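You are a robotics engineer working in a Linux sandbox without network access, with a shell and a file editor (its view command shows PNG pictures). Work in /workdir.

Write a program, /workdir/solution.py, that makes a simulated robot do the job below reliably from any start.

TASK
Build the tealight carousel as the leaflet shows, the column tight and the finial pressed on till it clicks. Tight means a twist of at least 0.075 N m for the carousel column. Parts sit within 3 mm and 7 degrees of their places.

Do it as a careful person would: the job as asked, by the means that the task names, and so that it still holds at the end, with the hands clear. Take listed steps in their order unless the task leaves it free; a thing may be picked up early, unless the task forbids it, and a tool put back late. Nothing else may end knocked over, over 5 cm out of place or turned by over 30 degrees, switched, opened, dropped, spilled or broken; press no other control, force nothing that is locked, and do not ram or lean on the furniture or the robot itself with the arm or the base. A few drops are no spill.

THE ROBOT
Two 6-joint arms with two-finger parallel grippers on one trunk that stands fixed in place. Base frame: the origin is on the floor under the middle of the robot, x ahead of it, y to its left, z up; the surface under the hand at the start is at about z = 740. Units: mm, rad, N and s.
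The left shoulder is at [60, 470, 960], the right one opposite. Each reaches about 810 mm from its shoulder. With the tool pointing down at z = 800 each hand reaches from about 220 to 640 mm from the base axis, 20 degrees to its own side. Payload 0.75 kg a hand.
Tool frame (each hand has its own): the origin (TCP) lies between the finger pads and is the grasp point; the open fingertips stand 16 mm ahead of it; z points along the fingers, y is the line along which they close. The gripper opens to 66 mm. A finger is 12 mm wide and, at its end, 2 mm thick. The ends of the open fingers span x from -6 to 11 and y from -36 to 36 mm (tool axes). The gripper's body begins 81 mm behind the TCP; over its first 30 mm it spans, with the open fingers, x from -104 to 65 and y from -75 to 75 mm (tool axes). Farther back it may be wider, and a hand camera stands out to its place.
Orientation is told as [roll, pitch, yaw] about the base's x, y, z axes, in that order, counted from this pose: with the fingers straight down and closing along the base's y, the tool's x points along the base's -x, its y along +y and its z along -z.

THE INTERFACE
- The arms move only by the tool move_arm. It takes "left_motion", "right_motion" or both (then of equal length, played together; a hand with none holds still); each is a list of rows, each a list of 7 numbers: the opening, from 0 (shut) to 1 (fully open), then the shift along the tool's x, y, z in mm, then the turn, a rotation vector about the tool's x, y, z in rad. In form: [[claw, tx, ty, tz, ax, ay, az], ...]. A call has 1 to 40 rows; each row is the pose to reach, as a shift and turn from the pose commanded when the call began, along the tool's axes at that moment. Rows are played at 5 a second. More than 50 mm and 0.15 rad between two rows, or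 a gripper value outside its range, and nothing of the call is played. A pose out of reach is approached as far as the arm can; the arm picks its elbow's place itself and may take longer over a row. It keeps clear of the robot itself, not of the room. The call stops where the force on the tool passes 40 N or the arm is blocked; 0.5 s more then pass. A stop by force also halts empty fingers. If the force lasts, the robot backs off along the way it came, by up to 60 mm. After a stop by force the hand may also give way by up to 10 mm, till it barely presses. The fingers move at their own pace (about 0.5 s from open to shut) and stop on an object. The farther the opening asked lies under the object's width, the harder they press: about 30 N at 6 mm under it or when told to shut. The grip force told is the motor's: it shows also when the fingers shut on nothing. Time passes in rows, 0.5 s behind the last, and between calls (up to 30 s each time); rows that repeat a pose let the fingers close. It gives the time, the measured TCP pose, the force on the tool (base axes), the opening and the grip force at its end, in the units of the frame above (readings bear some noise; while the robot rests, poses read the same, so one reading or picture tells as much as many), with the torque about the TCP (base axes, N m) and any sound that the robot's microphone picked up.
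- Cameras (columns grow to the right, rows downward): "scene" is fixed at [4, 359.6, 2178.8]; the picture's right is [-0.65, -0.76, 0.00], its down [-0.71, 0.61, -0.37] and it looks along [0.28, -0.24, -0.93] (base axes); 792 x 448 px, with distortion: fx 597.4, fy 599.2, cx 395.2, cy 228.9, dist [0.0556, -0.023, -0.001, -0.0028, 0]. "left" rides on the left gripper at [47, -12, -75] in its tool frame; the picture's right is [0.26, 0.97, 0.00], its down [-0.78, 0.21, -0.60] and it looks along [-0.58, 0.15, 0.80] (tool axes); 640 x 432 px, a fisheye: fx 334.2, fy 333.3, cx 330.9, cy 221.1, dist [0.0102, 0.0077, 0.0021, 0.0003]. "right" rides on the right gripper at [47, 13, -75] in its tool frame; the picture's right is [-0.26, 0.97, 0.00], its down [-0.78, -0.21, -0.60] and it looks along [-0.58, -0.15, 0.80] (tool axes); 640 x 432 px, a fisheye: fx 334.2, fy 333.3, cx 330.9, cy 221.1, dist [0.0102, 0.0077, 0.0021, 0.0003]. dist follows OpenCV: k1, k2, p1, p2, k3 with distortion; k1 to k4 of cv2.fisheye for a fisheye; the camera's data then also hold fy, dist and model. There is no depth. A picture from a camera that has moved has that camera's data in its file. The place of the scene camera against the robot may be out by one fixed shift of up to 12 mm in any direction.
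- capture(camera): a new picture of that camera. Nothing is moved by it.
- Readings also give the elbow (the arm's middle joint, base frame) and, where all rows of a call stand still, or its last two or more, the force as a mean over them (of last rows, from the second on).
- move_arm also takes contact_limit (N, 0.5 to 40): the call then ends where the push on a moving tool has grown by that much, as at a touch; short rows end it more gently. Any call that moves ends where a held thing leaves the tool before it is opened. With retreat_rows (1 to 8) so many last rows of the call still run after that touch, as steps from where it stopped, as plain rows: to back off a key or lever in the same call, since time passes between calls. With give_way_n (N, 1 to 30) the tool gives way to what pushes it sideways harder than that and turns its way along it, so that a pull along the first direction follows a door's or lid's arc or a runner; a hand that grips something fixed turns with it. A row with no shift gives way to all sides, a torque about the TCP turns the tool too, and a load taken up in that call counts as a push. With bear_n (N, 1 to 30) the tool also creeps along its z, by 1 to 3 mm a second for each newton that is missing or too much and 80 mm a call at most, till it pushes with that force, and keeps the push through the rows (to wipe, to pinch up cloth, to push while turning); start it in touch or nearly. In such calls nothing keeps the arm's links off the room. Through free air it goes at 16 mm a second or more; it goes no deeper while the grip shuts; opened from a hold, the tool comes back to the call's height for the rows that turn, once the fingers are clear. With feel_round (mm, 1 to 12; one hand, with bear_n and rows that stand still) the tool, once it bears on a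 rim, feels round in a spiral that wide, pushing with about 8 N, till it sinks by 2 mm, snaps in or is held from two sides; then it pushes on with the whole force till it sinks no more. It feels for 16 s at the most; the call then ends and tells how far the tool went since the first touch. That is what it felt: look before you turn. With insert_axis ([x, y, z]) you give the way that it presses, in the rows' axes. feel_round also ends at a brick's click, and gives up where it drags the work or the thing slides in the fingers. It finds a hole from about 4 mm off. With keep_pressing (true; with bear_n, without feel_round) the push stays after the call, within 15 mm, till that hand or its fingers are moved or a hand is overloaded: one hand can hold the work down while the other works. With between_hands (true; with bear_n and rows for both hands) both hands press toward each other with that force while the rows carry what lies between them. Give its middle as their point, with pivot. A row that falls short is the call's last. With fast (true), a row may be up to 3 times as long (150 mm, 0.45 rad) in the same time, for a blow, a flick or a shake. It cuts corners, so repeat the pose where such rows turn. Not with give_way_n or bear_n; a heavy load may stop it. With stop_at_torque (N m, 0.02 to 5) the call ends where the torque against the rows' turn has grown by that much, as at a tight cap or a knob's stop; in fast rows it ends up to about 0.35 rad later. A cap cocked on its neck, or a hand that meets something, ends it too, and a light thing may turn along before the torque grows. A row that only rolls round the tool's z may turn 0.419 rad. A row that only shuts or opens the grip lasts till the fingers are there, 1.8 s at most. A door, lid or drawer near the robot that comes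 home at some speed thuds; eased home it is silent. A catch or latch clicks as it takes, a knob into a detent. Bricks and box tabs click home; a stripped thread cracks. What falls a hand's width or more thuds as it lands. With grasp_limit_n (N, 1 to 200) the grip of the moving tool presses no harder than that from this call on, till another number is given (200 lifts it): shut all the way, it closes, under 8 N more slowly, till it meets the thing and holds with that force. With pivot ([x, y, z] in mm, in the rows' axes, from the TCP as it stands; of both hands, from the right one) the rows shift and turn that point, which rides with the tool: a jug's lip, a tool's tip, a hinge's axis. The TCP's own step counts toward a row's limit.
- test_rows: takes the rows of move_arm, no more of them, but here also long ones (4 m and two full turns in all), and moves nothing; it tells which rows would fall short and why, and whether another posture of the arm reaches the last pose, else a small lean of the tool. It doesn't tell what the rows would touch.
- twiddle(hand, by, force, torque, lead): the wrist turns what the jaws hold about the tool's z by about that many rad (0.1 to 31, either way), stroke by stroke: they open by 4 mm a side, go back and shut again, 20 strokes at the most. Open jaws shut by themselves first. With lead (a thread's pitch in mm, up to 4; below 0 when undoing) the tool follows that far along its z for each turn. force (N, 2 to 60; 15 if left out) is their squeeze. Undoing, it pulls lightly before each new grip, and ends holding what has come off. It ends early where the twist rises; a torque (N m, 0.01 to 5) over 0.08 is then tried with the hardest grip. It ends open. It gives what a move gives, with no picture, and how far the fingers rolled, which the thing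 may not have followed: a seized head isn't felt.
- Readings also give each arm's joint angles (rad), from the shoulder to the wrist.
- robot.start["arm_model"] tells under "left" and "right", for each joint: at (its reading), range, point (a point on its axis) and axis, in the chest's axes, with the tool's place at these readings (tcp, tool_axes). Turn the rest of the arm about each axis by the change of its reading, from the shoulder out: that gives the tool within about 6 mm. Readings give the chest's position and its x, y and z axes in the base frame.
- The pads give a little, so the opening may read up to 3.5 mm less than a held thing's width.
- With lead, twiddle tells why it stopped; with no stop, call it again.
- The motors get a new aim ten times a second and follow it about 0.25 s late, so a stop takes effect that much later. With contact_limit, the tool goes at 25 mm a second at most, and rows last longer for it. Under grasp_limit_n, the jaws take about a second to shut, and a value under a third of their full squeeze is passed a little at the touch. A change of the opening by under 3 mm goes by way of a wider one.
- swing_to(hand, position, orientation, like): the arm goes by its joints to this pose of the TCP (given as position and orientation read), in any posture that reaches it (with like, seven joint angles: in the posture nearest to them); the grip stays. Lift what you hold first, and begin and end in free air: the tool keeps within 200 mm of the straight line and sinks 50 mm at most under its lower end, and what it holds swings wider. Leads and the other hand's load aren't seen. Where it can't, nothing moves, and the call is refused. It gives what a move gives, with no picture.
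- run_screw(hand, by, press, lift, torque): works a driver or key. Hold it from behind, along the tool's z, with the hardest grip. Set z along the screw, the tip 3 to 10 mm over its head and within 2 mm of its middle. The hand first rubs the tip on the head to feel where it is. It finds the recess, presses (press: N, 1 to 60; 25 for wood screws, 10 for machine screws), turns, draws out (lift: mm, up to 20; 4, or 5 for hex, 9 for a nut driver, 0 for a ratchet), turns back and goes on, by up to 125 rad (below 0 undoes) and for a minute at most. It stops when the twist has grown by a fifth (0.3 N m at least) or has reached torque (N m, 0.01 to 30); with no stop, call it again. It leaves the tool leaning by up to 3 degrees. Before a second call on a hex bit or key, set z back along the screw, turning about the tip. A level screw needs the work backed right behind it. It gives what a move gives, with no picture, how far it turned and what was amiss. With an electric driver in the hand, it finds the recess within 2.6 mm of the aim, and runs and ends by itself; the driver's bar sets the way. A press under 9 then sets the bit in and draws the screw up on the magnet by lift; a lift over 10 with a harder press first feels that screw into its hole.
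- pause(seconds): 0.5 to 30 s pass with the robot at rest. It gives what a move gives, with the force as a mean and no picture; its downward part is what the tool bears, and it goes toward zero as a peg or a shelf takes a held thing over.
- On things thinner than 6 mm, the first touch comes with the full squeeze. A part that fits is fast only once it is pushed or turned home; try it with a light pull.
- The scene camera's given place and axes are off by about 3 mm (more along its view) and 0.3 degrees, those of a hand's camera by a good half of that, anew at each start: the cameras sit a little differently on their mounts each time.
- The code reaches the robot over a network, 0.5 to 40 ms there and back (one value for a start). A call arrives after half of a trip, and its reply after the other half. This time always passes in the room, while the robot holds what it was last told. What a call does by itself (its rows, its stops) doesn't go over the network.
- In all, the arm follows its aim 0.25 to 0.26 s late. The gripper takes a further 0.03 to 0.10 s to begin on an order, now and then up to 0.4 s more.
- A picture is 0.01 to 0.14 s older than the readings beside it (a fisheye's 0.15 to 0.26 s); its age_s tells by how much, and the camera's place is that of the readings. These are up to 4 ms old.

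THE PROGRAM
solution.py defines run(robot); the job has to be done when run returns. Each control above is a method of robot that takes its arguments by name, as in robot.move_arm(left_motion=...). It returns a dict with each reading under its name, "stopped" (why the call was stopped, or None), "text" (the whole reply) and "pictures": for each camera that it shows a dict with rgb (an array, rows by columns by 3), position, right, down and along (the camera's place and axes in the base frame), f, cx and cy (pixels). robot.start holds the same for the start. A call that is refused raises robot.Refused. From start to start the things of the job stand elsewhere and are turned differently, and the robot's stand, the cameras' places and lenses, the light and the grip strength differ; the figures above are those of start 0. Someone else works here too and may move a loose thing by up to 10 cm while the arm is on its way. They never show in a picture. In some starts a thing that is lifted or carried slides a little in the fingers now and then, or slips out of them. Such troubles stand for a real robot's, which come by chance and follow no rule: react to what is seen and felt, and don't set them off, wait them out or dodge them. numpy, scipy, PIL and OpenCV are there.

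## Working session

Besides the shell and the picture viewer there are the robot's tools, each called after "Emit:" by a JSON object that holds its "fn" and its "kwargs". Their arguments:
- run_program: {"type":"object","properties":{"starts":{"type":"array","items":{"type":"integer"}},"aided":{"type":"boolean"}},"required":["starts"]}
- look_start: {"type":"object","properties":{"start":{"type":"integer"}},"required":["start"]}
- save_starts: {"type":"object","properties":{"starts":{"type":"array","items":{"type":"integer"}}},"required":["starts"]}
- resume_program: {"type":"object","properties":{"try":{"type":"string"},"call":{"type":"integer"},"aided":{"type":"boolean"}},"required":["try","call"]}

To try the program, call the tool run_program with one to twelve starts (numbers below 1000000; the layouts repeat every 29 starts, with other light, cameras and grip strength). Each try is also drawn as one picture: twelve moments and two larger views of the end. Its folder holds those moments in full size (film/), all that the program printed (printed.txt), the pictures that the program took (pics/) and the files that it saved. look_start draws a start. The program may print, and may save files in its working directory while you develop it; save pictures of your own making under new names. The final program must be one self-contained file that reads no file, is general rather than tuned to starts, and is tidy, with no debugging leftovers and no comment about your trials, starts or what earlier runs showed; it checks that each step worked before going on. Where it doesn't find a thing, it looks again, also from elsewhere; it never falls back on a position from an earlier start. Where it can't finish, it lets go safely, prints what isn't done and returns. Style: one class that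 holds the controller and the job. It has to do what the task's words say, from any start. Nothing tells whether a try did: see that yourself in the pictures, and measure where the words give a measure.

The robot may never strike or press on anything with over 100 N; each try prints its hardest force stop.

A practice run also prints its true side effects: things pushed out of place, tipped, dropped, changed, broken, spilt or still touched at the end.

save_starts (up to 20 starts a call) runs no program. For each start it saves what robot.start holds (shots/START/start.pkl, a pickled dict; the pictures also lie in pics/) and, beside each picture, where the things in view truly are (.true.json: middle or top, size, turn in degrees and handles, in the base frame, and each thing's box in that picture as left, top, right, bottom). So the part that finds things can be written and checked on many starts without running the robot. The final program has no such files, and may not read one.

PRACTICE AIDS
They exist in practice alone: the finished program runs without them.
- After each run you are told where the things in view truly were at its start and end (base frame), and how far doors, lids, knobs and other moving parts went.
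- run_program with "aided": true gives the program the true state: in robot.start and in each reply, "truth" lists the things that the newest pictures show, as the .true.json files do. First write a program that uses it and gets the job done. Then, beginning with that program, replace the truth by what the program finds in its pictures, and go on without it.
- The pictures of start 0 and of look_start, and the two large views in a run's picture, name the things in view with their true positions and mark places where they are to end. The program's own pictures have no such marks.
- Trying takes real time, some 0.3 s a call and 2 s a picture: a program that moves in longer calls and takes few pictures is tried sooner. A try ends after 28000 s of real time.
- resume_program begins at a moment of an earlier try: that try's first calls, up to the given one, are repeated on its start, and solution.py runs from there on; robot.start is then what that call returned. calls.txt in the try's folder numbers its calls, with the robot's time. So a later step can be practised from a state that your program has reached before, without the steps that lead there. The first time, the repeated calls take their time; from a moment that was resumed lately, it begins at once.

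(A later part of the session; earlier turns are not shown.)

```bash
cd /workdir; cat src/a_head.py src/b1_shapes.py src/b2_parts.py
```

```text
"""Builds the tealight carousel of the leaflet.

All places are in mm in a frame that is parallel to the robot's base frame and
pinned to the cutting mat, whose printed grid tells each hand camera where it
truly is. Poses are 4 x 4 matrices.
"""
import time
from types import SimpleNamespace as Record

import cv2
import numpy as np
from numpy.linalg import inv as inverse
from scipy.spatial import ConvexHull, cKDTree
from scipy.spatial.transform import Rotation

cv2.setNumThreads(1)

# ------------------------------------------------------------------ the robot
HANDS = ('left', 'right')
SIDE = {'left': 1, 'right': -1}
OTHER = {'left': 'right', 'right': 'left'}
SHOULDER = {h: np.array([60.0, 470.0 * SIDE[h], 960.0]) for h in HANDS}
UPPER_ARM = np.array([60.0, 0.0, 300.0])
FOREARM = 300.0
HAND_LENGTH = 199.7
JOINT_LOW = np.array([-3.05, -1.81, 0.03, -3.05, -1.83, -3.05])
JOINT_HIGH = np.array([3.05, 1.22, 3.10, 3.05, 2.19, 3.05])
FULL_OPENING = 66.0
PICTURE_AGE = .25
DOWN = np.diag([-1.0, 1.0, -1.0])
UP = np.array([0.0, 0.0, 1.0])
# How far a joint rests from its aim, in rad: a fixed part and a part per N m of weight.
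SAG = np.array([[0, -1.2, -4.2, 0, 0.5, 0], [0, -2.67, -1.8, -14.8, -9.5, 0]]) / 1000
STICTION = np.array([[4.0, 0.5, 7.5, 1.8, 2.0, 5.5], [0, 1.75, 0, 0, 0, 0]]) / 1000
# Spread of the unknowns that take an arm's readings to its camera's true pose: joint
# zeros, joint play, bending, the shoulder's shift and tilt, the camera's shift and turn.
ARM_SPREAD = np.r_[.02, .015, .015, .06, .06, .07, [.0012] * 6, .0003, .002, .004, .004,
                   10, 10, 4, .008, .008, [1.0] * 3, [.004] * 3]
PLAY = slice(6, 12)
NIMBLE = [1, 3, 4, 5]
ROLL = np.eye(6)[5]

# ------------------------------------------------------------------- the room
TABLE_Z = 740.0
MAT_Z = 748.0
MAT_HALF = np.array([174.0, 390.0])
GRID = 20.0


class Trouble(Exception):
    """A step that did not work."""


# ------------------------------------------------------------------- geometry
def unit(v):
    v = np.asarray(v, float)
    return v / (np.linalg.norm(v, axis=-1, keepdims=True) + 1e-12)


def rot_x(a):
    c, s = np.cos(a), np.sin(a)
    return np.array([[1, 0, 0], [0, c, -s], [0, s, c]])


def rot_y(a):
    c, s = np.cos(a), np.sin(a)
    return np.array([[c, 0, s], [0, 1, 0], [-s, 0, c]])


def rot_z(a):
    c, s = np.cos(a), np.sin(a)
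    return np.array([[c, -s, 0], [s, c, 0], [0, 0, 1]])


def turn_by(vector):
    return cv2.Rodrigues(np.asarray(vector, float))[0]


def turn_of(matrix):
    return Rotation.from_matrix(matrix).as_rotvec()


def frame(rotation=np.eye(3), place=(0, 0, 0)):
    pose = np.eye(4)
    pose[:3, :3], pose[:3, 3] = rotation, place
    return pose


def shift(x=0.0, y=0.0, z=0.0):
    return frame(place=(x, y, z))


def carry(pose, points):
    return np.asarray(points, float) @ pose[:3, :3].T + pose[:3, 3]


def difference(pose, origin):
    """The shift and turn, in the axes of the room, that take origin to pose."""
    return np.r_[pose[:3, 3] - origin[:3, 3], turn_of(pose[:3, :3] @ origin[:3, :3].T)]


def nudged(pose, step):
    return frame(turn_by(step[3:]) @ pose[:3, :3], pose[:3, 3] + step[:3])


def is_level(pose):
    return pose[2, 2] > .99999


def yaw_of(pose):
    return np.arctan2(pose[1, 0], pose[0, 0])


def wrap(value, period=2 * np.pi):
    return (value + period / 2) % period - period / 2


def axes_from(right, down, along):
    u, _, vt = np.linalg.svd(np.array([right, down, along], float).T)
    return u @ vt


MOUNT = {h: frame(axes_from([.256 * s, .9667, 0], [-.7762, .2056 * s, -.5962],
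                            [-.5763, .1527 * s, .8028]), [47.1, -12.55 * s, -75.7 + .5 * s])
         for h, s in SIDE.items()}


def arm_chain(hand, q):
    """The tool's pose, and a point on each joint's axis and that axis, at joint angles q."""
    waist = rot_z(q[0])
    upper = waist @ rot_y(q[1])
    fore = upper @ rot_y(q[2])
    rolled = fore @ rot_z(q[3])
    tool = rolled @ rot_y(q[4]) @ rot_z(q[5])
    shoulder = SHOULDER[hand]
    elbow = shoulder + upper @ UPPER_ARM
    wrist = elbow + fore[:, 2] * FOREARM
    return (frame(tool, wrist + tool[:, 2] * HAND_LENGTH),
            np.array([shoulder, shoulder, elbow, elbow, wrist, wrist]),
            np.array([UP, upper[:, 1], fore[:, 1], fore[:, 2], rolled[:, 1], tool[:, 2]]))


def arm_pose(hand, q):
    return arm_chain(hand, q)[0]


def arm_joints(hand, pose, near=None):
    """Joint angles for a tool pose, None out of reach; the wrist is bent as in near."""
    wrist = pose[:3, 3] - pose[:3, 2] * HAND_LENGTH - SHOULDER[hand]
    upper, crank = np.linalg.norm(UPPER_ARM), np.arctan2(UPPER_ARM[0], UPPER_ARM[2])
    cosine = (wrist @ wrist - upper ** 2 - FOREARM ** 2) / (2 * upper * FOREARM)
    if abs(cosine) > 1:
        return None
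    bend = np.arccos(cosine)
    waist = np.arctan2(wrist[1], wrist[0])
    lift = (np.arctan2(np.hypot(wrist[0], wrist[1]), wrist[2]) - crank
            - np.arctan2(FOREARM * np.sin(bend), upper + FOREARM * cosine))
    m = (rot_z(waist) @ rot_y(lift + bend + crank)).T @ pose[:3, :3]
    options = [np.array([waist, lift, bend + crank, np.arctan2(s * m[1, 2], s * m[0, 2]),
                         s * np.arccos(np.clip(m[2, 2], -1, 1)),
                         np.arctan2(s * m[2, 1], -s * m[2, 0])]) for s in (1, -1)]
    if near is None:
        return options[0]
    best = min(options, key=lambda q: abs(wrap(q[3] - near[3])))
    return near + wrap(best - near)


def weight_torques(hand, q):
    """Roughly what the arm's own weight asks of each joint, in N m."""
    tool, points, axes = arm_chain(hand, q)
    centres = np.array([(points[0] + points[2]) / 2, (points[2] + points[4]) / 2,
                        points[4] + 80 * tool[:3, 2]])
    mass = np.array([[.8, .6, .9]] * 2 + [[0, .6, .9]] * 2 + [[0, 0, .9], [0, 0, 0]])
    lever = mass @ centres - mass.sum(1)[:, None] * points
    return (lever[:, 0] * axes[:, 1] - lever[:, 1] * axes[:, 0]) * 9.81e-3


def camera_pose(hand, q, errors):
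    """Where a hand's camera truly is at the joint readings q, given the arm's errors."""
    bent = q + errors[:6] + errors[PLAY]
    bent[1:5] += errors[12:16] * weight_torques(hand, q)[1:5]
    pose = arm_pose(hand, bent) @ shift(*errors[21:24]) @ MOUNT[hand]
    tilt = turn_by([errors[19], errors[20], 0])
    return frame(tilt @ pose[:3, :3] @ turn_by(errors[24:27]),
                 SHOULDER[hand] + errors[16:19] + tilt @ (pose[:3, 3] - SHOULDER[hand]))


# -------------------------------------------------------------------- cameras
def project(view, points):
    """Pixels of points of the room."""
    return through_lens(view, (np.asarray(points, float) - view.pose[:3, 3]) @ view.pose[:3, :3])


def through_lens(view, local):
    """Pixels of points given in the camera's axes."""
    x, y, z, k = local[..., 0], local[..., 1], local[..., 2], view.dist.tolist()
    if view.fisheye:
        radius = np.hypot(x, y) + 1e-9
        angle = np.arctan2(radius, z)
        square = angle * angle
        scale = angle * (1 + square * (k[0] + square * (k[1] + square * (k[2] + square * k[3]))))
        flat = np.stack([x, y], -1) * (scale / radius)[..., None]
    else:
        x, y = x / z, y / z
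        square = x * x + y * y
        scale = 1 + square * (k[0] + square * (k[1] + square * k[4]))
        flat = np.stack([x * scale + 2 * k[2] * x * y + k[3] * (square + 2 * x * x),
                         y * scale + 2 * k[3] * x * y + k[2] * (square + 2 * y * y)], -1)
    return flat * view.focal.astype(flat.dtype) + view.centre.astype(flat.dtype)


def camera_rays(view, pixels):
    """Unit rays through pixels, in the camera's axes."""
    flat, k = (np.asarray(pixels, float) - view.centre) / view.focal, view.dist
    if not view.fisheye:
        flat = cv2.undistortPoints(flat.reshape(-1, 1, 2), np.eye(3), k).reshape(flat.shape)
        return unit(np.concatenate([flat, np.ones_like(flat[..., :1])], -1))
    angle = seen = np.linalg.norm(flat, axis=-1, keepdims=True) + 1e-9
    for _ in range(4):
        square = angle * angle
        angle = seen / (1 + square * (k[0] + square * (k[1] + square * (k[2] + square * k[3]))))
    return np.concatenate([flat * np.sin(angle) / seen, np.cos(angle)], -1)


def on_level(view, pixels, z):
    """Where the rays through pixels meet the height z."""
    rays = camera_rays(view, pixels) @ view.pose[:3, :3].T
    return view.pose[:3, 3] + rays * (z - view.pose[2, 3]) / np.minimum(rays[..., 2:], -1e-3)


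def make_view(picture):
    return Record(rgb=picture['rgb'], screens=[],
                  dist=np.array(picture['dist'], float),
                  fisheye=picture['model'] == 'fisheye',
                  focal=np.array([picture['f'], picture['fy']]),
                  centre=np.array([picture['cx'], picture['cy']]),
                  pose=frame(axes_from(picture['right'], picture['down'], picture['along']),
                             picture['position']))


def mat_pixels(rgb):
    red, green, blue = cv2.split(cv2.GaussianBlur(rgb.astype(np.float32), (0, 0), 1.0))
    return ((green > red * 1.12 + 2) & (blue > red * 1.1 + 1) & (green > blue * .85)
            & (blue > green * .8) & (green > 25))


def grid_points(view):
    """Pixels on the mat's printed lines, with each line's normal and strength."""
    mask = cv2.morphologyEx(mat_pixels(view.rgb).astype(np.uint8), cv2.MORPH_CLOSE, np.ones((3, 3)))
    mask = cv2.erode(mask, np.ones((9, 9))) > 0
    if mask.sum() < 2000:
        return np.zeros((0, 2)), np.zeros((0, 2)), np.zeros(0)
    light = cv2.GaussianBlur(np.log(view.rgb.sum(2, dtype=np.float32) + 20), (0, 0), 1.3)
    dx, dy = cv2.Sobel(light, -1, 1, 0, ksize=1) / 2, cv2.Sobel(light, -1, 0, 1, ksize=1) / 2
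    xx, yy = cv2.Sobel(light, -1, 2, 0, ksize=1), cv2.Sobel(light, -1, 0, 2, ksize=1)
    xy = cv2.Sobel(dx, -1, 0, 1, ksize=1) / 2
    ridge = np.maximum(np.hypot((xx - yy) / 2, xy) - (xx + yy) / 2, 0)
    angle = .5 * np.arctan2(cv2.GaussianBlur(-2 * xy * ridge, (0, 0), 1.5),
                            cv2.GaussianBlur((yy - xx) * ridge, (0, 0), 1.5))
    nx, ny = np.cos(angle), np.sin(angle)
    curve = xx * nx * nx + 2 * xy * nx * ny + yy * ny * ny
    offset = -(dx * nx + dy * ny) / np.minimum(curve, -1e-6)
    noise = np.median(np.abs(xx + yy)[mask]) + 1e-5
    keep = (mask & (curve < -max(2 * noise, .002))
            & (np.abs(offset * nx) <= .5) & (np.abs(offset * ny) <= .5))
    rows, columns = np.nonzero(keep)
    normals = np.c_[nx[keep], ny[keep]]
    return np.c_[columns, rows] + normals * offset[keep][:, None], normals, -curve[keep] / noise


def pose_from_grid(view, mat, rough):
    """The camera's pose by the mat's grid, in the cell nearest to view.pose, with its
    covariance; None where too little of the grid shows. rough: view.pose may be far off."""
    pixels, normals, strength = grid_points(view)
    if len(pixels) < 250:
        return None
    rays = camera_rays(view, pixels)
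    planes = unit(np.cross(rays, camera_rays(view, pixels + normals[:, ::-1] * [-1, 1])))
    rotation, place = view.pose[:3, :3], view.pose[:3, 3].copy()
    for scale in (.15, .12, .08, .05, .04, .03, .03) if rough else ():
        normal = planes @ rotation.T
        line = np.eye(3)[np.abs(normal[:, :2]).argmin(1)]
        miss, slope = (normal * line).sum(1), np.cross(normal, line)
        weighted = slope.T * np.minimum(strength, 8) / (1 + (miss / scale) ** 2) ** 2
        rotation = turn_by(-np.linalg.solve(weighted @ slope + 5 * np.eye(3), weighted @ miss)) @ rotation
    normal = np.abs(planes @ rotation.T)[:, :2]
    keep = (normal.min(1) < .2) & (rays @ rotation[2] < -.3)
    if keep.sum() < 250:
        return None
    rays, across = rays[keep], normal[keep].argmax(1)
    index = np.arange(len(rays))
    ray = rays @ rotation.T
    heights = place[2] - MAT_Z + (np.arange(-20, 20, .5) if rough else np.arange(-3, 3.1, .5))
    waves = np.exp(2j * np.pi / GRID * np.outer(heights, ray[index, across] / -ray[:, 2]))
    sums = waves @ (np.eye(2)[across] * (np.minimum(strength[keep], 8) * ray[:, 2] ** 2)[:, None])
    best = np.abs(sums).sum(1).argmax()
    place += np.r_[wrap(mat - np.angle(sums[best]) * GRID / (2 * np.pi) - place[:2], GRID),
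                   MAT_Z + heights[best] - place[2]]
    for scale in (6, 4, 3, 2, 1.5, 1, .7, .7):
        ray = rays @ rotation.T
        reach = ray * ((MAT_Z - place[2]) / ray[:, 2:])
        gradient = np.eye(3)[across]
        gradient[:, 2] = -ray[index, across] / ray[:, 2]
        per_mm = view.focal[0] / np.linalg.norm(reach, axis=1) / np.linalg.norm(gradient, axis=1)
        miss = wrap((place + reach)[index, across] - mat[across], GRID) * per_mm
        slope = np.c_[gradient, np.cross(reach, gradient)] * per_mm[:, None]
        weighted = slope.T / (1 + (miss / scale) ** 2) ** 2
        information = weighted @ slope + np.diag([1e-3] * 3 + [10] * 3)
        step = -np.linalg.solve(information, weighted @ miss)
        place, rotation = place + step[:3], turn_by(step[3:]) @ rotation
    if np.mean(np.abs(miss) < .7) < .7:
        return None
    place[:2] = view.pose[:2, 3] + wrap(place[:2] - view.pose[:2, 3], GRID)
    return frame(rotation, place), np.linalg.inv(information)


def cell_from_outline(views, mat):
    """The whole cells by which the views have to move for the mat's outline to fit them."""
    steps = GRID * np.array([(i, j) for i in range(-2, 3) for j in range(-2, 3)])
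    wrong = .5 * np.linalg.norm(steps, axis=1)
    for view in views:
        teal = cv2.erode(mat_pixels(view.rgb).astype(np.uint8), np.ones((3, 3)))[::3, ::3] > 0
        rgb = view.rgb[::3, ::3].astype(float)
        white = (rgb.min(2) > 1.3 * np.median(rgb[teal][:, 1])) & (rgb.min(2) > .8 * rgb.max(2))
        inner, outer = (on_level(view, np.argwhere(m)[:, ::-1] * 3, MAT_Z)[:, :2] - mat for m in (teal, white))
        wrong += [(np.abs(inner + s) > MAT_HALF).any(1).sum() + (np.abs(outer + s) < MAT_HALF).all(1).sum()
                  for s in steps]
    return steps[wrong.argmin()]


# --------------------------------------------------------------------- shapes
TONES = np.array([[.233, 1, .35], [.233, -1, .35], [.233, 0, -.7]])


def ring(radius, z, sides, phase=0.0, centre=(0, 0)):
    angles = phase + np.arange(sides) * 2 * np.pi / sides
    return np.c_[centre[0] + radius * np.cos(angles), centre[1] + radius * np.sin(angles), np.full(sides, z)]


def lathe(profile, sides=24, phase=0.0, centre=(0, 0)):
    """The corners of a turned body, from pairs of radius and height."""
    return np.vstack([ring(r, z, sides, phase, centre) for r, z in profile])


def box(xs, ys, zs):
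    return np.array([(x, y, z) for x in xs for y in ys for z in zs], float)


def make_shape(solids, rims=(), spacing=2.0):
    """A thing made of convex solids, each its corners and its colour, and of the rims of
    holes in its upper faces. Holds points along its edges and over its skin."""
    planes, edges, skin = [], [], []
    for number, (corners, colour) in enumerate(solids):
        hull = ConvexHull(corners)
        planes.append(np.unique(hull.equations.round(5), axis=0))
        for face, neighbours in enumerate(hull.neighbors):
            a, b, c = corners[hull.simplices[face]]
            normal = hull.equations[face, :3]
            for other in neighbours[neighbours > face]:
                if normal @ hull.equations[other, :3] < .9999:
                    ends = corners[np.intersect1d(hull.simplices[face], hull.simplices[other])]
                    edges.append((*ends, normal, hull.equations[other, :3], number))
            skin.append((a, b, c, normal, [number, colour, np.linalg.norm(np.cross(b - a, c - a)) / 2]))
    for rim in rims:
        edges += [(a, b, UP, UP, -1) for a, b in zip(rim, np.roll(rim, -1, 0))]
    start, end, first, second, owner = map(np.array, zip(*edges))
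    counts = np.maximum(np.round(np.linalg.norm(end - start, axis=1) / spacing), 1).astype(int)
    edge = np.repeat(np.arange(len(counts)), counts)
    share = np.concatenate([(np.arange(n) + .5) / n for n in counts])[:, None]
    shape = Record(planes=planes, corners=np.vstack([c for c, _ in solids]),
                   points=start[edge] + (end - start)[edge] * share, along=unit(end - start)[edge],
                   first=first[edge], second=second[edge], owner=owner[edge])
    shape.sharp = ((shape.first * shape.second).sum(1) < .6) | (shape.owner < 0)
    a, b, c, normal, facts = map(np.array, zip(*skin))
    area = np.cumsum(facts[:, 2])
    count = int(min(area[-1] / 4, 1500))
    face = np.searchsorted(area, (np.arange(count) + .5) * area[-1] / count)
    u, v = (np.arange(count)[:, None] * [.7548777, .5698403] % 1).T[:, :, None]
    u, v = np.where(u + v > 1, 1 - u, u), np.where(u + v > 1, 1 - v, v)
    points = a[face] + (b - a)[face] * u + (c - a)[face] * v
    outside = depth_inside(shape, points + .2 * normal[face]) < 0
    shape.skin, shape.normals = points[outside], normal[face][outside]
    shape.colours, shape.patch = facts[face, 1][outside].astype(int), area[-1] / count
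    shape.hull = np.vstack([shape.points[shape.sharp], shape.skin[::2]])
    shape.middle = (shape.corners.min(0) + shape.corners.max(0)) / 2
    shape.radius = np.linalg.norm(shape.corners - shape.middle, axis=1).max()
    return shape


def depth_inside(shape, points):
    """How deep points, in the shape's own frame, lie in it; below 0 outside."""
    return -np.min([(p[:, :3] @ points.T + p[:, 3:]).max(0) for p in shape.planes], axis=0)


def hidden_by(shape, eye, points, margin=-.15):
    """Which points the shape, grown by margin, hides from the eye (all in its own frame)."""
    hidden = np.zeros(len(points), bool)
    for planes in shape.planes:
        at_eye = planes[:, :3] @ eye[:, None] + planes[:, 3:] - margin
        rate = planes[:, :3] @ (points - eye).T
        crossing = -at_eye / np.where(np.abs(rate) < 1e-9, 1e-9, rate)
        hidden |= np.where(rate < 0, crossing, 0).max(0, initial=0) < np.where(rate >= 0, crossing, 1).min(0, initial=1)
    return hidden


def in_sight(view, points, screens=()):
    """Which points of the room the view shows, given screens: pairs of shape and pose."""
    pixels = project(view, points)
    eye = view.pose[:3, 3]
    shown = ((pixels > 4) & (pixels < np.array(view.rgb.shape[1::-1]) - 5)).all(1)
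    shown &= (points - eye) @ view.pose[:3, 2] > 5
    for shape, pose in list(screens) + view.screens:
        back = inverse(pose)
        centre = carry(pose, shape.middle) - eye
        rays = points - eye
        share = np.clip(rays @ centre / (rays * rays).sum(1), 0, 1)
        near = shown & (np.linalg.norm(rays * share[:, None] - centre, axis=1) < shape.radius + 2)
        if near.any():
            shown[near] = ~hidden_by(shape, carry(back, eye), carry(back, points[near]), .7)
    return shown


def visible_edges(view, shape, pose, screens=()):
    """Indices of the shape's edge points that the view shows as outline or crease."""
    eye = carry(inverse(pose), view.pose[:3, 3])
    towards = eye - shape.points
    first, second = (towards * shape.first).sum(1) > 0, (towards * shape.second).sum(1) > 0
    index = np.flatnonzero((first != second) | (first & shape.sharp))
    lifted = shape.points[index] + .3 * unit(shape.first[index] + shape.second[index])
    index = index[~hidden_by(shape, eye, lifted)]
    return index[in_sight(view, carry(pose, shape.points[index]), screens)]


def sample(image, pixels):
    flat = pixels.reshape(-1, pixels.shape[-2], 2).astype(np.float32)
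    values = cv2.remap(image, flat[..., 0], flat[..., 1], cv2.INTER_LINEAR, borderMode=cv2.BORDER_REPLICATE)
    return values.reshape(pixels.shape[:-1] + image.shape[2:])


def edge_frames(view, points, along):
    """The pixels of points on edges, the edges' normals in the picture, and by how many
    pixels an edge moves along its normal for each mm that its point moves."""
    pixels = project(view, points + np.vstack([np.zeros(3), .1 * np.eye(3)])[:, None])
    moves = (pixels[1:] - pixels[0]) * 10
    normal = unit(np.einsum('ank,na->nk', moves, along))[:, ::-1] * [-1, 1]
    return pixels[0], normal, np.einsum('ank,nk->na', moves, normal)


def match_edges(view, points, along, reach):
    """Looks up to reach pixels to either side of model edges for edges in the picture. Gives
    how far off they lie, how clear they are, and how that offset grows as the points move."""
    pixels, normal, slope = edge_frames(view, points, along)
    tangent = normal[:, ::-1] * [1, -1]
    steps = np.arange(-reach - 2, reach + 2.1, .5)
    across = pixels[:, None] + normal[:, None] * steps[:, None]
    colour = sum(sample(view.rgb, across + tangent[:, None] * d) @ TONES for d in (-1.2, 0, 1.2)) / 3
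    change = np.linalg.norm(colour[:, 6:] + colour[:, 5:-1] - colour[:, 1:-5] - colour[:, :-6], axis=2) / 2
    offsets, inner = steps[4:-4], change[:, 1:-1]
    peaks = (inner >= change[:, :-2]) & (inner > change[:, 2:])
    best = (peaks * np.minimum(inner, 1.5 * np.sqrt(10 * inner)) * np.exp(-(offsets / reach) ** 2)).argmax(1)
    rows = np.arange(len(points))
    before, at, after = (change[rows, best + i] for i in range(3))
    fine = np.clip(.5 * (before - after) / np.minimum(before - 2 * at + after, -1e-6), -.5, .5)
    clarity = peaks[rows, best] * np.clip((at - 3) / 12, 0, 1)
    return offsets[best] + .5 * fine, clarity, slope


def fit_edges(views, shape, pose, spread, reaches=(6, 4, 3, 2, 2), screens=(), hinge=None):
    """Moves a pose till the shape's edges lie on those of the views. spread tells how far it may
    shift and turn in the frame hinge, or else in its own. Gives the pose, the share of the edges
    that were found, and the number that were looked for."""
    anchor = hinge = pose if hinge is None else hinge
    hinged, axes = inverse(hinge) @ pose, np.kron(np.eye(2), hinge[:3, :3])
    stiffness = axes @ np.diag(1 / np.square(spread)) @ axes.T
    agreement, total = 0.0, 0
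    for reach in reaches:
        found = []
        for view in views:
            index = visible_edges(view, shape, pose, screens)
            if len(index):
                points = carry(pose, shape.points[index])
                offset, clarity, slope = match_edges(view, points, shape.along[index] @ pose[:3, :3].T, reach)
                found.append(np.c_[slope, np.cross(points - hinge[:3, 3], slope), offset, clarity])
        if not found:
            return pose, 0.0, 0
        found = np.vstack(found)
        slopes, offset, clarity = found[:, :6], found[:, 6], found[:, 7]
        drift, step = difference(hinge, anchor), np.zeros(6)
        for scale in (reach, reach / 2, reach / 3, reach / 3):
            weighted = slopes.T * clarity / (1 + ((offset - slopes @ step) / scale) ** 2) ** 2 * .5
            step = np.linalg.solve(weighted @ slopes + stiffness, weighted @ offset - stiffness @ drift)
        hinge = nudged(hinge, step)
        pose, total = hinge @ hinged, len(offset)
        agreement = np.mean(np.minimum(2 * clarity, 1) * (np.abs(offset - slopes @ step) < 1))
    return pose, agreement, total


# ---------------------------------------------------------- the kit and the hand
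ANY, WOOD, PINK, RED, YELLOW, MINT, GREY, BRASS, TEAL, WHITE, GLARE = range(11)
BASE_TOP, RING_TOP, STUD_TOP = 22.0, 27.0, 33.0
RINGS = ring(64, BASE_TOP, 4, np.pi / 4)
DECK_HOLES = ring(27, 12, 3)
HUB_HOLES = ring(19, 20, 6)
DECK_SEAT, SHAFT_TOP, PIN_TOP = 44.0, 90.0, 120.0


def prism(across_flats, height, sides):
    radius = across_flats / 2 / np.cos(np.pi / sides)
    return lathe([(radius, 0), (radius, height)], sides, np.pi / sides)


def square_hole(centre, yaw, side):
    return ring(side / 2 ** .5, centre[2], 4, yaw + np.pi / 4, centre)


BLADE = carry(frame(rot_x(.49), [0, 0, 7]), [(x, side * y, z) for side in (-1, 1) for z in (-.7, .7)
                                             for x, y in ((28, 8), (74, 25), (82, 22), (86, 10))])
SHAPES = {
    'base': make_shape(
        [(lathe([(90, 0), (90, 19), (87, BASE_TOP)], 48), WOOD), (lathe([(3.8, BASE_TOP), (3.8, 32.5)], 12), ANY)],
        [ring(21.8, RING_TOP, 32, 0, centre) for centre in RINGS], 3),
    'tealight': make_shape([(lathe([(18.9, 0), (18.9, 15.5)], 32), YELLOW)]),
    'column': make_shape([(prism(25, 41.3, 8), GREY), (lathe([(7, 41), (7, SHAFT_TOP)]), GREY),
                          (lathe([(2.45, SHAFT_TOP), (2.45, 118.6), (1.5, 119.6)], 12), ANY)]),
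    'deck': make_shape([(prism(73.8, 12, 6), MINT), (lathe([(12.4, 12), (12.4, 26)]), MINT)],
                       [ring(3.5, 12, 12, 0, centre) for centre in DECK_HOLES] + [ring(7.6, 26, 16)]),
    'tulip': make_shape([(lathe([(2, 0), (2.95, 1), (2.95, 9)], 12), ANY), (lathe([(5.9, 9), (7.5, 20.8)]), RED),
                         (lathe([(1.7, 20.8), (1.7, 27)], 8), ANY),
                         (lathe([(6, 27), (7.5, 32), (5.2, 39)]), RED)], spacing=1.5),
    'hub': make_shape([(prism(53.9, 20, 6), WOOD)],
                      [square_hole(centre, k * np.pi / 3, 7.6) for k, centre in enumerate(HUB_HOLES)]
                      + [ring(4, 20, 16)]),
    'vane': make_shape([(box((-4.9, 41.8), (-3.35, 3.35), (0, 12.8)), WOOD),
                        (np.vstack([box((-3.4, 3.4), (-3.35, 3.35), (-12.8, 0)),
                                    box((-2.6, 2.6), (-2.6, 2.6), (-13.9,))]), WOOD), (BLADE, PINK)]),
    'finial': make_shape([(lathe([(8.4, 0), (8.4, 21), (5.2, 25.7), (.8, 28.5)]), BRASS)], spacing=1.5),
    'vane rack': make_shape([(box((-10, 10), (-75, 75), (0, 18)), WOOD)]
                            + [(box((10, 41), (y - 3.5, y + 3.5), (0, 18)), WOOD) for y in (-60, 0, 60)], spacing=3),
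    'tulip rack': make_shape([(box((-11, 11), (-64, 64), (0, 12)), WOOD)], spacing=3),
}

KIT = {'base': 1, 'tealight': 4, 'column': 1, 'deck': 1, 'tulip': 3, 'hub': 1, 'vane': 6, 'finial': 1}
RACKS = (('vane rack', -90, 255), ('vane rack', -90, -255), ('tulip rack', 115, -290))
# The leaflet on its stand, and the wooden things drawn in its lower row.
LEAFLET = make_shape([(np.vstack([box((0, 150), (-210, 210), (0,)), box((150,), (-210, 210), (260,))]), ANY)], spacing=6)
FIGURES = make_shape([(carry(frame(rot_y(-np.pi / 3)), lathe([(r, -1), (r, 0)], 12, 0, (x, y))), WOOD)
                      for x, y, r in ((73, 161, 17), (38, 81, 20), (50, 0, 11), (55, -81, 21), (68, -161, 24))])

# The finger on the tool's +y side, as it is when the hand is shut.
FINGER = np.vstack([box((-1.5, 9), (0, 2.3), (16,)), box((-23, 18), (3, 20), (-26,)),
                    box((-33, 28), (3, 33), (-48,)), box((-27, 20), (3, 33), (-72,))])
# The stretches of its outline that its own camera sees against the room.
FINGER_OUTLINE = np.array([[(-.95, .04, 16), (-15.6, 3.96, -26)], [(8.83, 2.34, 16), (17.4, 19.8, -26)],
                           [(-.95, .04, 16), (8.83, .04, 16)]])
FINGERS = {side: make_shape([(FINGER * [1, side, 1], ANY)]) for side in (1, -1)}
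```

```bash
cd /workdir; cat src/b3_sight.py src/b3x_colour.py src/b4_reach.py
```

```text
# ---------------------------------------------------------------------- sight
def mount_from_fingers(views, hand):
    """Where a camera truly sits on its hand, by the outline of the dark fingers in its views."""
    share = ((np.arange(20) + .7) / 20.4)[:, None, None]
    stretch = FINGER_OUTLINE[:, 1] - FINGER_OUTLINE[:, 0]
    outline = (FINGER_OUTLINE[:, 0] + stretch * share).reshape(-1, 3)
    along = np.tile(unit(stretch), (len(share), 1))
    offset = np.zeros(3)
    for reach in (20, 15, 10, 6, 4, 3, 3):
        information, pull = np.eye(3) / 4, -offset / 4
        for view, side in ((view, side) for view in views for side in (1, -1)):
            camera = Record(**{**vars(view), 'pose': shift(*offset) @ MOUNT[hand]})
            points = (outline + [0, view.width / 2, 0]) * [1, side, 1]
            pixels, normal, slope = edge_frames(camera, points, along * [1, side, 1])
            inside = project(camera, [3, side * (view.width / 2 + 3), 5])
            outward = np.sign(((pixels - inside) * normal).sum(1))[:, None]
            steps = np.arange(-reach - 3, reach + 3.1, .5)
            light = 10 + sample(view.rgb.max(2).astype(np.float32),
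                                pixels[:, None] + (normal * outward)[:, None] * steps[:, None])
            start = (np.log(light[:, 6:-2] / light[:, 2:-6]) / np.sqrt(light[:, 2:-6])).argmax(1)
            rise = np.take_along_axis(light, start[:, None] + np.arange(9), 1)
            bright = np.clip((rise - rise[:, :1]) / (rise[:, 8:] - rise[:, :1] + 1e-3), 0, 1).sum(1)
            miss = steps[start + 8] - (bright - .5) / 2
            weighted = (-slope * outward).T * (np.clip(2 * np.log(rise[:, 8] / rise[:, 0]), 0, 1)
                                               / (1 + (2 * miss / reach) ** 2) ** 2)
            information, pull = information - weighted @ (slope * outward), pull + weighted @ miss
        offset = offset + np.linalg.solve(information, pull)
    return shift(*offset) @ MOUNT[hand]


MAT_COLOUR = np.array([70, 112, 111], np.float32)


def log_colours(smooth, gain):
    """The logarithms of red and blue against green, and green. An overexposed channel
    counts as much as the brightest one."""
    balanced = smooth * gain
    brightest = np.maximum.reduce(cv2.split(balanced))[..., None]
    red, green, blue = cv2.split(np.log(np.where(smooth > 249, brightest, balanced) + 4))
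    return red - green, blue - green, np.exp(green)


def label_colours(view, mat, gain):
    """Names each pixel's colour, after balancing by mat and table. Gives that balance; the
    given one serves where too little of the mat shows."""
    smooth = cv2.GaussianBlur(view.rgb.astype(np.float32), (0, 0), .6)
    teal = mat_pixels(view.rgb)[::3, ::3]
    few = smooth[::3, ::3]
    if teal.sum() > 600:
        gain = MAT_COLOUR / np.median(few[teal], axis=0)
        red, blue, green = log_colours(few, gain)
        table = (np.hypot(red, blue) < .07) & (green > 160) & (few[..., 1:].max(2) < 248)
        if table.sum() > 500:
            gain = gain * np.exp(-np.array([np.median(red[table]), 0, np.median(blue[table])], np.float32))
    red, blue, green = log_colours(smooth, gain)
    pixels = np.mgrid[:smooth.shape[0]:4, :smooth.shape[1]:4].T[..., ::-1] + 1.5
    outside = (np.abs(on_level(view, pixels, MAT_Z)[..., :2] - mat) - MAT_HALF).max(-1).T
    over_mat = cv2.resize(outside, smooth.shape[1::-1]) < -1.5
    glare = np.where(smooth[..., 0] > 249, .5, 1)
    view.labels = np.select(
        [np.minimum.reduce(cv2.split(smooth)) > 247,
         green * np.exp(np.maximum(red, 0)) < 45, (red > .45) & (blue > -.3),
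         (blue < -.55 * glare - .6 * red) & (green > 135), blue < -.5 - .8 * red, (red < -.27) & (blue > -.12),
         (red > .04) & (blue < -.12), green < 85, (red > .07 * glare) & (blue > .015), (red < -.1) & (blue < -.08),
         (red > -.03) & (blue < -.1), red < -.2, over_mat | (green < .85 * cv2.dilate(green, np.ones((41, 41))))],
        [GLARE, ANY, RED, YELLOW, BRASS, TEAL, WOOD, ANY, PINK, MINT, WOOD, TEAL, GREY], WHITE).astype(np.uint8)
    return gain


def match_table():
    """How well a colour of a part (row) agrees with the colour of a pixel (column)."""
    table = np.full((11, 11), -.6, np.float32)
    table[:, [TEAL, WHITE, GLARE]] = -1
    np.fill_diagonal(table, 1)
    for part, pixel, value in ((PINK, WOOD, 0), (WOOD, PINK, 0), (PINK, GREY, 0), (PINK, WHITE, -.3), (PINK, GLARE, .3),
                               (WOOD, BRASS, .5), (WOOD, GLARE, -.3), (YELLOW, BRASS, .5), (YELLOW, WOOD, 0),
                               (BRASS, YELLOW, .6), (BRASS, WOOD, .4), (GREY, WHITE, .1), (GREY, GLARE, 0), (GREY, WOOD, 0),
                               (RED, PINK, .3), (RED, WOOD, 0)):
        table[part, pixel] = value
    table[ANY] = table[:, ANY] = 0
    return table


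MATCH = match_table()


def labels_at(view, local):
    """The colours that a view has at points given in its camera's axes."""
    pixels = (through_lens(view, local) + .5).astype(np.int32)
    x, y = pixels[..., 0], pixels[..., 1]
    rows, columns = view.labels.shape
    return view.labels[y.clip(0, rows - 1), x.clip(0, columns - 1)] * ((x >= 0) & (x < columns) & (y >= 0) & (y < rows))


def colour_scores(views, shape, poses, count=160):
    """For each of many poses: the area of the shape that has the right colour in the views less
    what has a wrong one, and the area that could be judged, both in square mm."""
    coloured = np.flatnonzero(shape.colours)
    index = coloured[np.unique(np.linspace(0, len(coloured) - 1, count).astype(int))]
    points, normals = shape.skin[index].astype(np.float32), shape.normals[index].astype(np.float32)
    score, judged = np.zeros(len(poses)), np.zeros(len(poses))
    for view in views:
        local = (inverse(view.pose) @ poses).astype(np.float32)
        turned = local[:, :3, :3].transpose(0, 2, 1)
        toward = -np.einsum('nij,nj->ni', turned, unit(local[:, :3, :3] @ shape.middle + local[:, :3, 3]))
        facing = np.maximum(toward @ normals.T, 0)
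        labels = labels_at(view, points @ turned + local[:, None, :3, 3])
        score += (facing * MATCH[shape.colours[index], labels]).sum(1)
        judged += (facing * (labels > 0)).sum(1)
    area = shape.patch * len(coloured) / len(index)
    return score * area, judged * area


def judge(kind, pose, views, screens, spread, reaches=(6, 4, 3, 2, 2), hinge=None):
    """Fits a part's edges from a rough pose. Gives the part with the trust in it, 0 to 1."""
    shape = SHAPES[kind]
    pose, agreement, count = fit_edges(views, shape, pose, spread, reaches, screens, hinge)
    skin, normals, colours = (values[shape.colours > 0][::2] for values in (shape.skin, shape.normals, shape.colours))
    score = judged = 0.0
    for view in views:
        eye, points = carry(inverse(pose), view.pose[:3, 3]), carry(pose, skin)
        labels = labels_at(view, carry(inverse(view.pose), points))
        area = 2 * shape.patch * np.maximum((unit(eye - skin) * normals).sum(1), 0) * (labels > 0)
        area *= in_sight(view, points, screens) & ~hidden_by(shape, eye, skin + .3 * normals)
        score, judged = score + area @ MATCH[colours, labels], judged + area.sum()
    share = max(score, 0) / (judged + 12 * shape.radius ** .5)
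    return Record(kind=kind, pose=pose, hand=None, fitted=False, count=count, agreement=agreement, share=share,
                  trust=np.sqrt(agreement * share * count / (count + 8)))


def without(views, screens):
    """Copies of views in which the pixels of known shapes have no colour."""
    copies = [Record(**{**vars(view), 'labels': view.labels.copy()}) for view in views]
    for view in copies:
        for shape, pose in screens:
            points = carry(pose, shape.points)
            if ((points[::8] - view.pose[:3, 3]) @ view.pose[:3, 2]).min() > 15:
                pixels = project(view, points).round().astype(np.int32)
                for solid in range(len(shape.planes)):
                    outline = cv2.convexHull(pixels[shape.owner == solid])
                    cv2.fillConvexPoly(view.labels, outline, ANY)
                    cv2.polylines(view.labels, [outline], True, ANY, 2)
    return copies


def about(pivot, rotations, places):
    """Poses with these rotations that put a part's point pivot at these places."""
    poses = np.tile(np.eye(4), (len(rotations), 1, 1))
    poses[:, :3, :3], poses[:, :3, 3] = rotations, places - rotations @ pivot
    return poses


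def climb(merit, shape, pose, spread, rounds=6, axes=np.eye(3)):
    """Shakes a pose by spread (shift and turn along axes), ever less, and keeps to where its
    merit is highest. Gives the pose and that merit."""
    chance = np.random.default_rng(0)
    for _ in range(rounds):
        steps = (chance.normal(size=(100, 2, 3)) * np.reshape(spread, (2, 3)) @ axes.T).reshape(-1, 6)
        steps[0] = 0
        for _ in range(2):
            poses = about(shape.middle, Rotation.from_rotvec(steps[:, 3:]).as_matrix() @ pose[:3, :3],
                          carry(pose, shape.middle) + steps[:, :3])
            merits = merit(poses)
            best = np.argsort(-merits)
            steps = np.array([steps[best[0]], steps[best[:4]].mean(0), steps[best[:10]].mean(0)])
        pose, spread = poses[best[0]], np.multiply(spread, .7)
    return pose, merits[best[0]]


def orientations(rolls, pitches, yaws):
    return Rotation.from_euler('xyz', [(a, b, c) for a in rolls for b in pitches for c in yaws], True).as_matrix()


# For each kind: the colour that marks it, a point amid that colour, the heights over the ground
# and the breadth at which it is looked for, and the ways in which it stands or lies.
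ROUND = np.arange(0, 360, 15)
MARKS = {
    'base': (WOOD, (0, 0, 22), (22,), 45, orientations([0], [0], [0])),
    'tealight': (YELLOW, (0, 0, 15), (15,), 9, orientations([0], [0], [0])),
    'deck': (MINT, (0, 0, 12), (12,), 18, orientations([0], [0], range(0, 60, 10))),
    'hub': (WOOD, (0, 0, 18), (18,), 13, orientations([0], [0], range(0, 60, 10))),
    'tulip': (RED, (0, 0, 28), (28, 8), 4, orientations([0], [0], [0])),
    'column': (GREY, (0, 0, 25), (25, 12), 7, orientations([0], [0], [0])),
    'finial': (BRASS, (0, 0, 14), (14, 8), 4, orientations([0], [0], [0])),
    'vane': (PINK, (62, 0, 7), (5, 14, 24), 8, orientations(ROUND, (-24, -12, 0, 14, 30), range(0, 360, 12))),
}
FALLEN = np.vstack([orientations([180], [0], (0, 30)), orientations([0], [90], ROUND)])
# The turn after which a part looks the same again, and in how many steps that is tried.
SYMMETRY = {'base': (np.pi / 2, 10), 'deck': (2 * np.pi / 3, 2), 'hub': (np.pi / 3, 3), 'column': (np.pi / 4, 3)}
# How far a fit may shift and turn a part: one that lies anyhow, and one that stands level.
FREE = np.array([3, 3, 3, .1, .1, .1])
LEVEL = np.array([3, 3, .01, 1e-4, 1e-4, .1])
ON_AXIS = np.array([.6, .6, .1, 1e-4, 1e-4, .1])
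SEATED = np.array([.7, .7, 3, .06, .06, .1])
HELD = np.array([1.5, .3, 1.5, .015, .05, .015])
TRUST = .42
TURNED_OVER = shift(z=6.6) @ frame(rot_x(np.pi)) @ shift(z=-6.6)
# The tool's orientations for a picture, and the point between the fingers that it is aimed by.
VIEWING = orientations([0], range(-15, 60, 15), ROUND) @ DOWN
SIGHT = np.array([6.0, 0.0, 16.0])
# The places, from the mat's middle, that the left camera surveys; the right one mirrors them.
SURVEY = ((100, 300), (90, 90), (-20, 180), (40, 450), (-110, 400), (-130, 200), (-90, 30))


# ------------------------------------------------------------- grasps and room
TIP = np.array([3.9, 0.0, 16.0])
HAND_BODY = {h: make_shape([
    (box((-32, 20), (-79, 79), (-102, -71)), ANY),
    (np.vstack([box((34, 67), (-12.5 * s - 16, -12.5 * s + 16), (-98, -64)),
                box((15,), (-10, 10), (-125, -105))]), ANY),
    (np.vstack([box((-104, -60), (-33, 33), (-83,)), box((-128, -40), (-33, 33), (-110, -147))]), ANY),
    (box((-48, 26), (-40, 40), (-235, -100)), ANY)], spacing=8) for h, s in SIDE.items()}
ARM_RADIUS = 45.0
APPROACH = 45.0
PARKED = {h: frame(DOWN, [290, 450 * s, 1000]) for h, s in SIDE.items()}
SHOULDER_STEP = np.eye(6)[1]
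STAND = np.array([(x, y, 848) for x in range(108, 190, 20) for y in range(-560, 561, 14)])
RELAY_COST = 7.0


def turns(count):
    return np.array([frame(rot_z(2 * np.pi * k / count)) for k in range(count)])


def hand_parts(hand, tool, width):
    """The shapes of a hand, each with its pose."""
    return ([(FINGERS[side], tool @ shift(y=side * width / 2)) for side in (1, -1)]
            + [(HAND_BODY[hand], tool)])


def finger_room(points, width):
    """How far points, in the tool's frame, keep from the fingers at this opening."""
    folded = np.array([points[:, 0], np.abs(points[:, 1]) - width / 2, points[:, 2]]).T
    return -depth_inside(FINGERS[1], folded).max(initial=-99)


def hand_room(hand, tool, width, points):
    """How far the hand keeps from points of the room; its body has to keep 5 mm more."""
    x, y, z = local = tool[:3, :3].T @ points.T - (tool[:3, 3] @ tool[:3, :3])[:, None]
    by_fingers = (np.abs(x) < 60) & (np.abs(y) < width / 2 + 60) & (np.abs(z + 15) < 65)
    by_body = (np.abs(x + 30) < 130) & (np.abs(y) < 110) & (np.abs(z + 150) < 120)
    return min(finger_room(local[:, by_fingers].T, width),
               -depth_inside(HAND_BODY[hand], local[:, by_body].T).max(initial=-99) - 5)


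def pinches(kind, centre, closing, depth, width, downward=(0, 0, -1), fitting=0.0, cost=0.0):
    """The grasps that close along one axis of a part, from all round that axis, with the
    fingertips reaching depth past centre. Those within the angle fitting of downward can
    put the part in its place."""
    shape, found = SHAPES[kind], []
    for lean in np.radians(np.arange(-180, 180, 12)):
        y = unit(closing)
        z = turn_by(y * lean) @ unit(downward)
        rotation = np.c_[np.cross(y, z), y, z]
        pose = frame(rotation, centre + z * depth - rotation @ TIP)
        local = carry(inverse(pose), shape.skin)
        if finger_room(local, width) > -.6 and depth_inside(HAND_BODY['left'], local).max() < -8:
            between = local[(np.abs(local[:, 0]) < 20) & (np.abs(local[:, 1]) < width / 2 + 8), 2]
            found.append(Record(pose=pose, width=width, lean=lean, fits=abs(lean) < fitting, cost=cost,
                                approach=max(APPROACH, TIP[2] + 14 - between.min())))
    return found


X, Y = np.eye(3)[:2]
# For each kind: its grasps, and the turns about its axis that give further ones.
GRASPS = {
    'base': (pinches('base', (0, 0, 30), Y, 4, 7.6, fitting=1.0), turns(24)),
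    'tealight': (pinches('tealight', (0, 0, 12), Y, 4, 37.8, fitting=.9), turns(24)),
    'column': (pinches('column', (0, 0, 62), Y, 5, 14, fitting=.9), turns(24)),
    'deck': (pinches('deck', (0, 0, 21), Y, 5, 24.8, fitting=.9), turns(24)),
    'tulip': (pinches('tulip', (0, 0, 21), Y, 5, 15, fitting=.9), turns(24)),
    'hub': (pinches('hub', (0, 0, 13), X, 6, 53.9, fitting=.9), turns(6)),
    'finial': (pinches('finial', (0, 0, 19), Y, 3, 16.8, fitting=.9), turns(24)),
    'vane': (pinches('vane', (10, 0, 8), Y, 4.5, 6.7, fitting=.7)
             + pinches('vane', (10, 0, 8), -Y, 4.5, 6.7, fitting=.7)
             + [grasp for roll in np.radians([30, 60, 90, 120, 150, 210, 240, 270, 300, 330]) for grasp in pinches(
                 'vane', (18, 0, 6.4), rot_x(roll) @ Y, 3, np.abs(rot_x(roll) @ Y) @ [0, 6.7, 12.8], rot_x(roll) @ UP,
                 cost=3 * abs(np.sin(2 * roll)))], turns(1)),
}


# The grasp from straight above on two flats of the column's foot, to screw it on.
SPANNER = Record(pose=frame(DOWN, [0, 0, 48]), width=25.0, cost=0.0, approach=APPROACH)
SPIRAL = np.vstack([np.zeros(3), ring(1, 0, 3), ring(1.7, 0, 3, np.pi)])
STROKE, TWIST = 1.5 * np.pi, .15


def seats(host, places, entry, point=0, slack=2.3, force=4, spins=24, over=0):
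    """A kind's places on its host. The part comes from over mm above its place, and its point
    meets the host entry mm above it. It is pressed with force, and is in when it lacks slack."""
    return Record(host=host, places=np.array(places), spins=turns(spins), entry=entry, over=max(over, entry),
                  point=(0, 0, point), slack=slack, force=force)


SEATS = {
    'tealight': seats('base', [shift(*centre) for centre in RINGS], 5),
    'column': seats('base', [shift(z=BASE_TOP)], 11, slack=8),
    'deck': seats('column', [shift(z=DECK_SEAT)], SHAFT_TOP - DECK_SEAT, over=PIN_TOP - DECK_SEAT),
    'tulip': seats('deck', [shift(*(centre - 9 * UP)) for centre in DECK_HOLES], 9),
    'hub': seats('column', [shift(z=SHAFT_TOP)], PIN_TOP - SHAFT_TOP, slack=4),
    'vane': seats('hub', turns(6) @ shift(*HUB_HOLES[0]), 14, point=-14, spins=1),
    'finial': seats('column', [shift(z=SHAFT_TOP + 20)], 10, force=20),
}
ROTORS = ('deck', 'hub')


def lying_vane(roll, pitch):
    pose = frame(orientations([roll], [pitch], [0])[0], [-41, 0, 0])
    return shift(z=-carry(pose, SHAPES['vane'].corners)[:, 2].min()) @ pose


# The poses in which a part may be laid down, the most useful first, each with those from which it
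# falls into that pose: a vane lies on its blade or on one of its sides.
RESTS = {kind: [[np.eye(4)]] for kind in KIT}
RESTS['vane'] = [[lying_vane(-32, 11.3), lying_vane(-43, 4), lying_vane(-15, 3), lying_vane(0, 3)],
                 [lying_vane(-87, -13)], [lying_vane(93, -13), lying_vane(75, -13)]]
NOTHING = np.zeros((0, 3))


def near(points, pose, radius):
    return points[np.linalg.norm(points - pose[:3, 3], axis=1) < radius]


def tightness(room):
    """The cost of passing something with only that much room."""
    return 10 * np.exp(-max(room, -10) / 2.2) + np.exp(-room / 8) + 20 * max(.5 - room, 0)


def postures(hand, poses, zeros):
    """Joint readings for many tool poses at once, given the errors of the joints' zeros, and
    how awkward each posture is; inf out of reach."""
    wrist = poses[:, :3, 3] - poses[:, :3, 2] * HAND_LENGTH - SHOULDER[hand]
    upper, crank = np.linalg.norm(UPPER_ARM), np.arctan2(UPPER_ARM[0], UPPER_ARM[2])
    cosine = ((wrist * wrist).sum(1) - upper ** 2 - FOREARM ** 2) / (2 * upper * FOREARM)
    bend = np.arccos(np.clip(cosine, -1, 1))
    waist = np.arctan2(wrist[:, 1], wrist[:, 0])
    lift = (np.arctan2(np.hypot(wrist[:, 0], wrist[:, 1]), wrist[:, 2]) - crank
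            - np.arctan2(FOREARM * np.sin(bend), upper + FOREARM * np.cos(bend)))
    m = Rotation.from_euler('ZY', np.c_[waist, lift + bend + crank]).inv().as_matrix() @ poses[:, :3, :3]
    q = np.c_[waist, lift, bend + crank, np.arctan2(m[:, 1, 2], m[:, 0, 2]),
              np.arccos(np.clip(m[:, 2, 2], -1, 1)), np.arctan2(m[:, 2, 1], -m[:, 2, 0])] - zeros
    slack = np.minimum(q - EASY_LOW, EASY_HIGH - q)
    awkward = 3 * np.exp(-np.maximum(slack, 0) / .15).sum(1) + .05 * q[:, 5] ** 2 + .15 * q[:, 3] ** 2
    return q, np.where(slack.min(1) > 0, awkward, np.inf)


EASY_LOW = np.array([-1.9, -1.4, .5, -2.4, .3, -2.8])
EASY_HIGH = np.array([1.9, 1.17, 2.8, 2.4, 2.1, 2.8])
```

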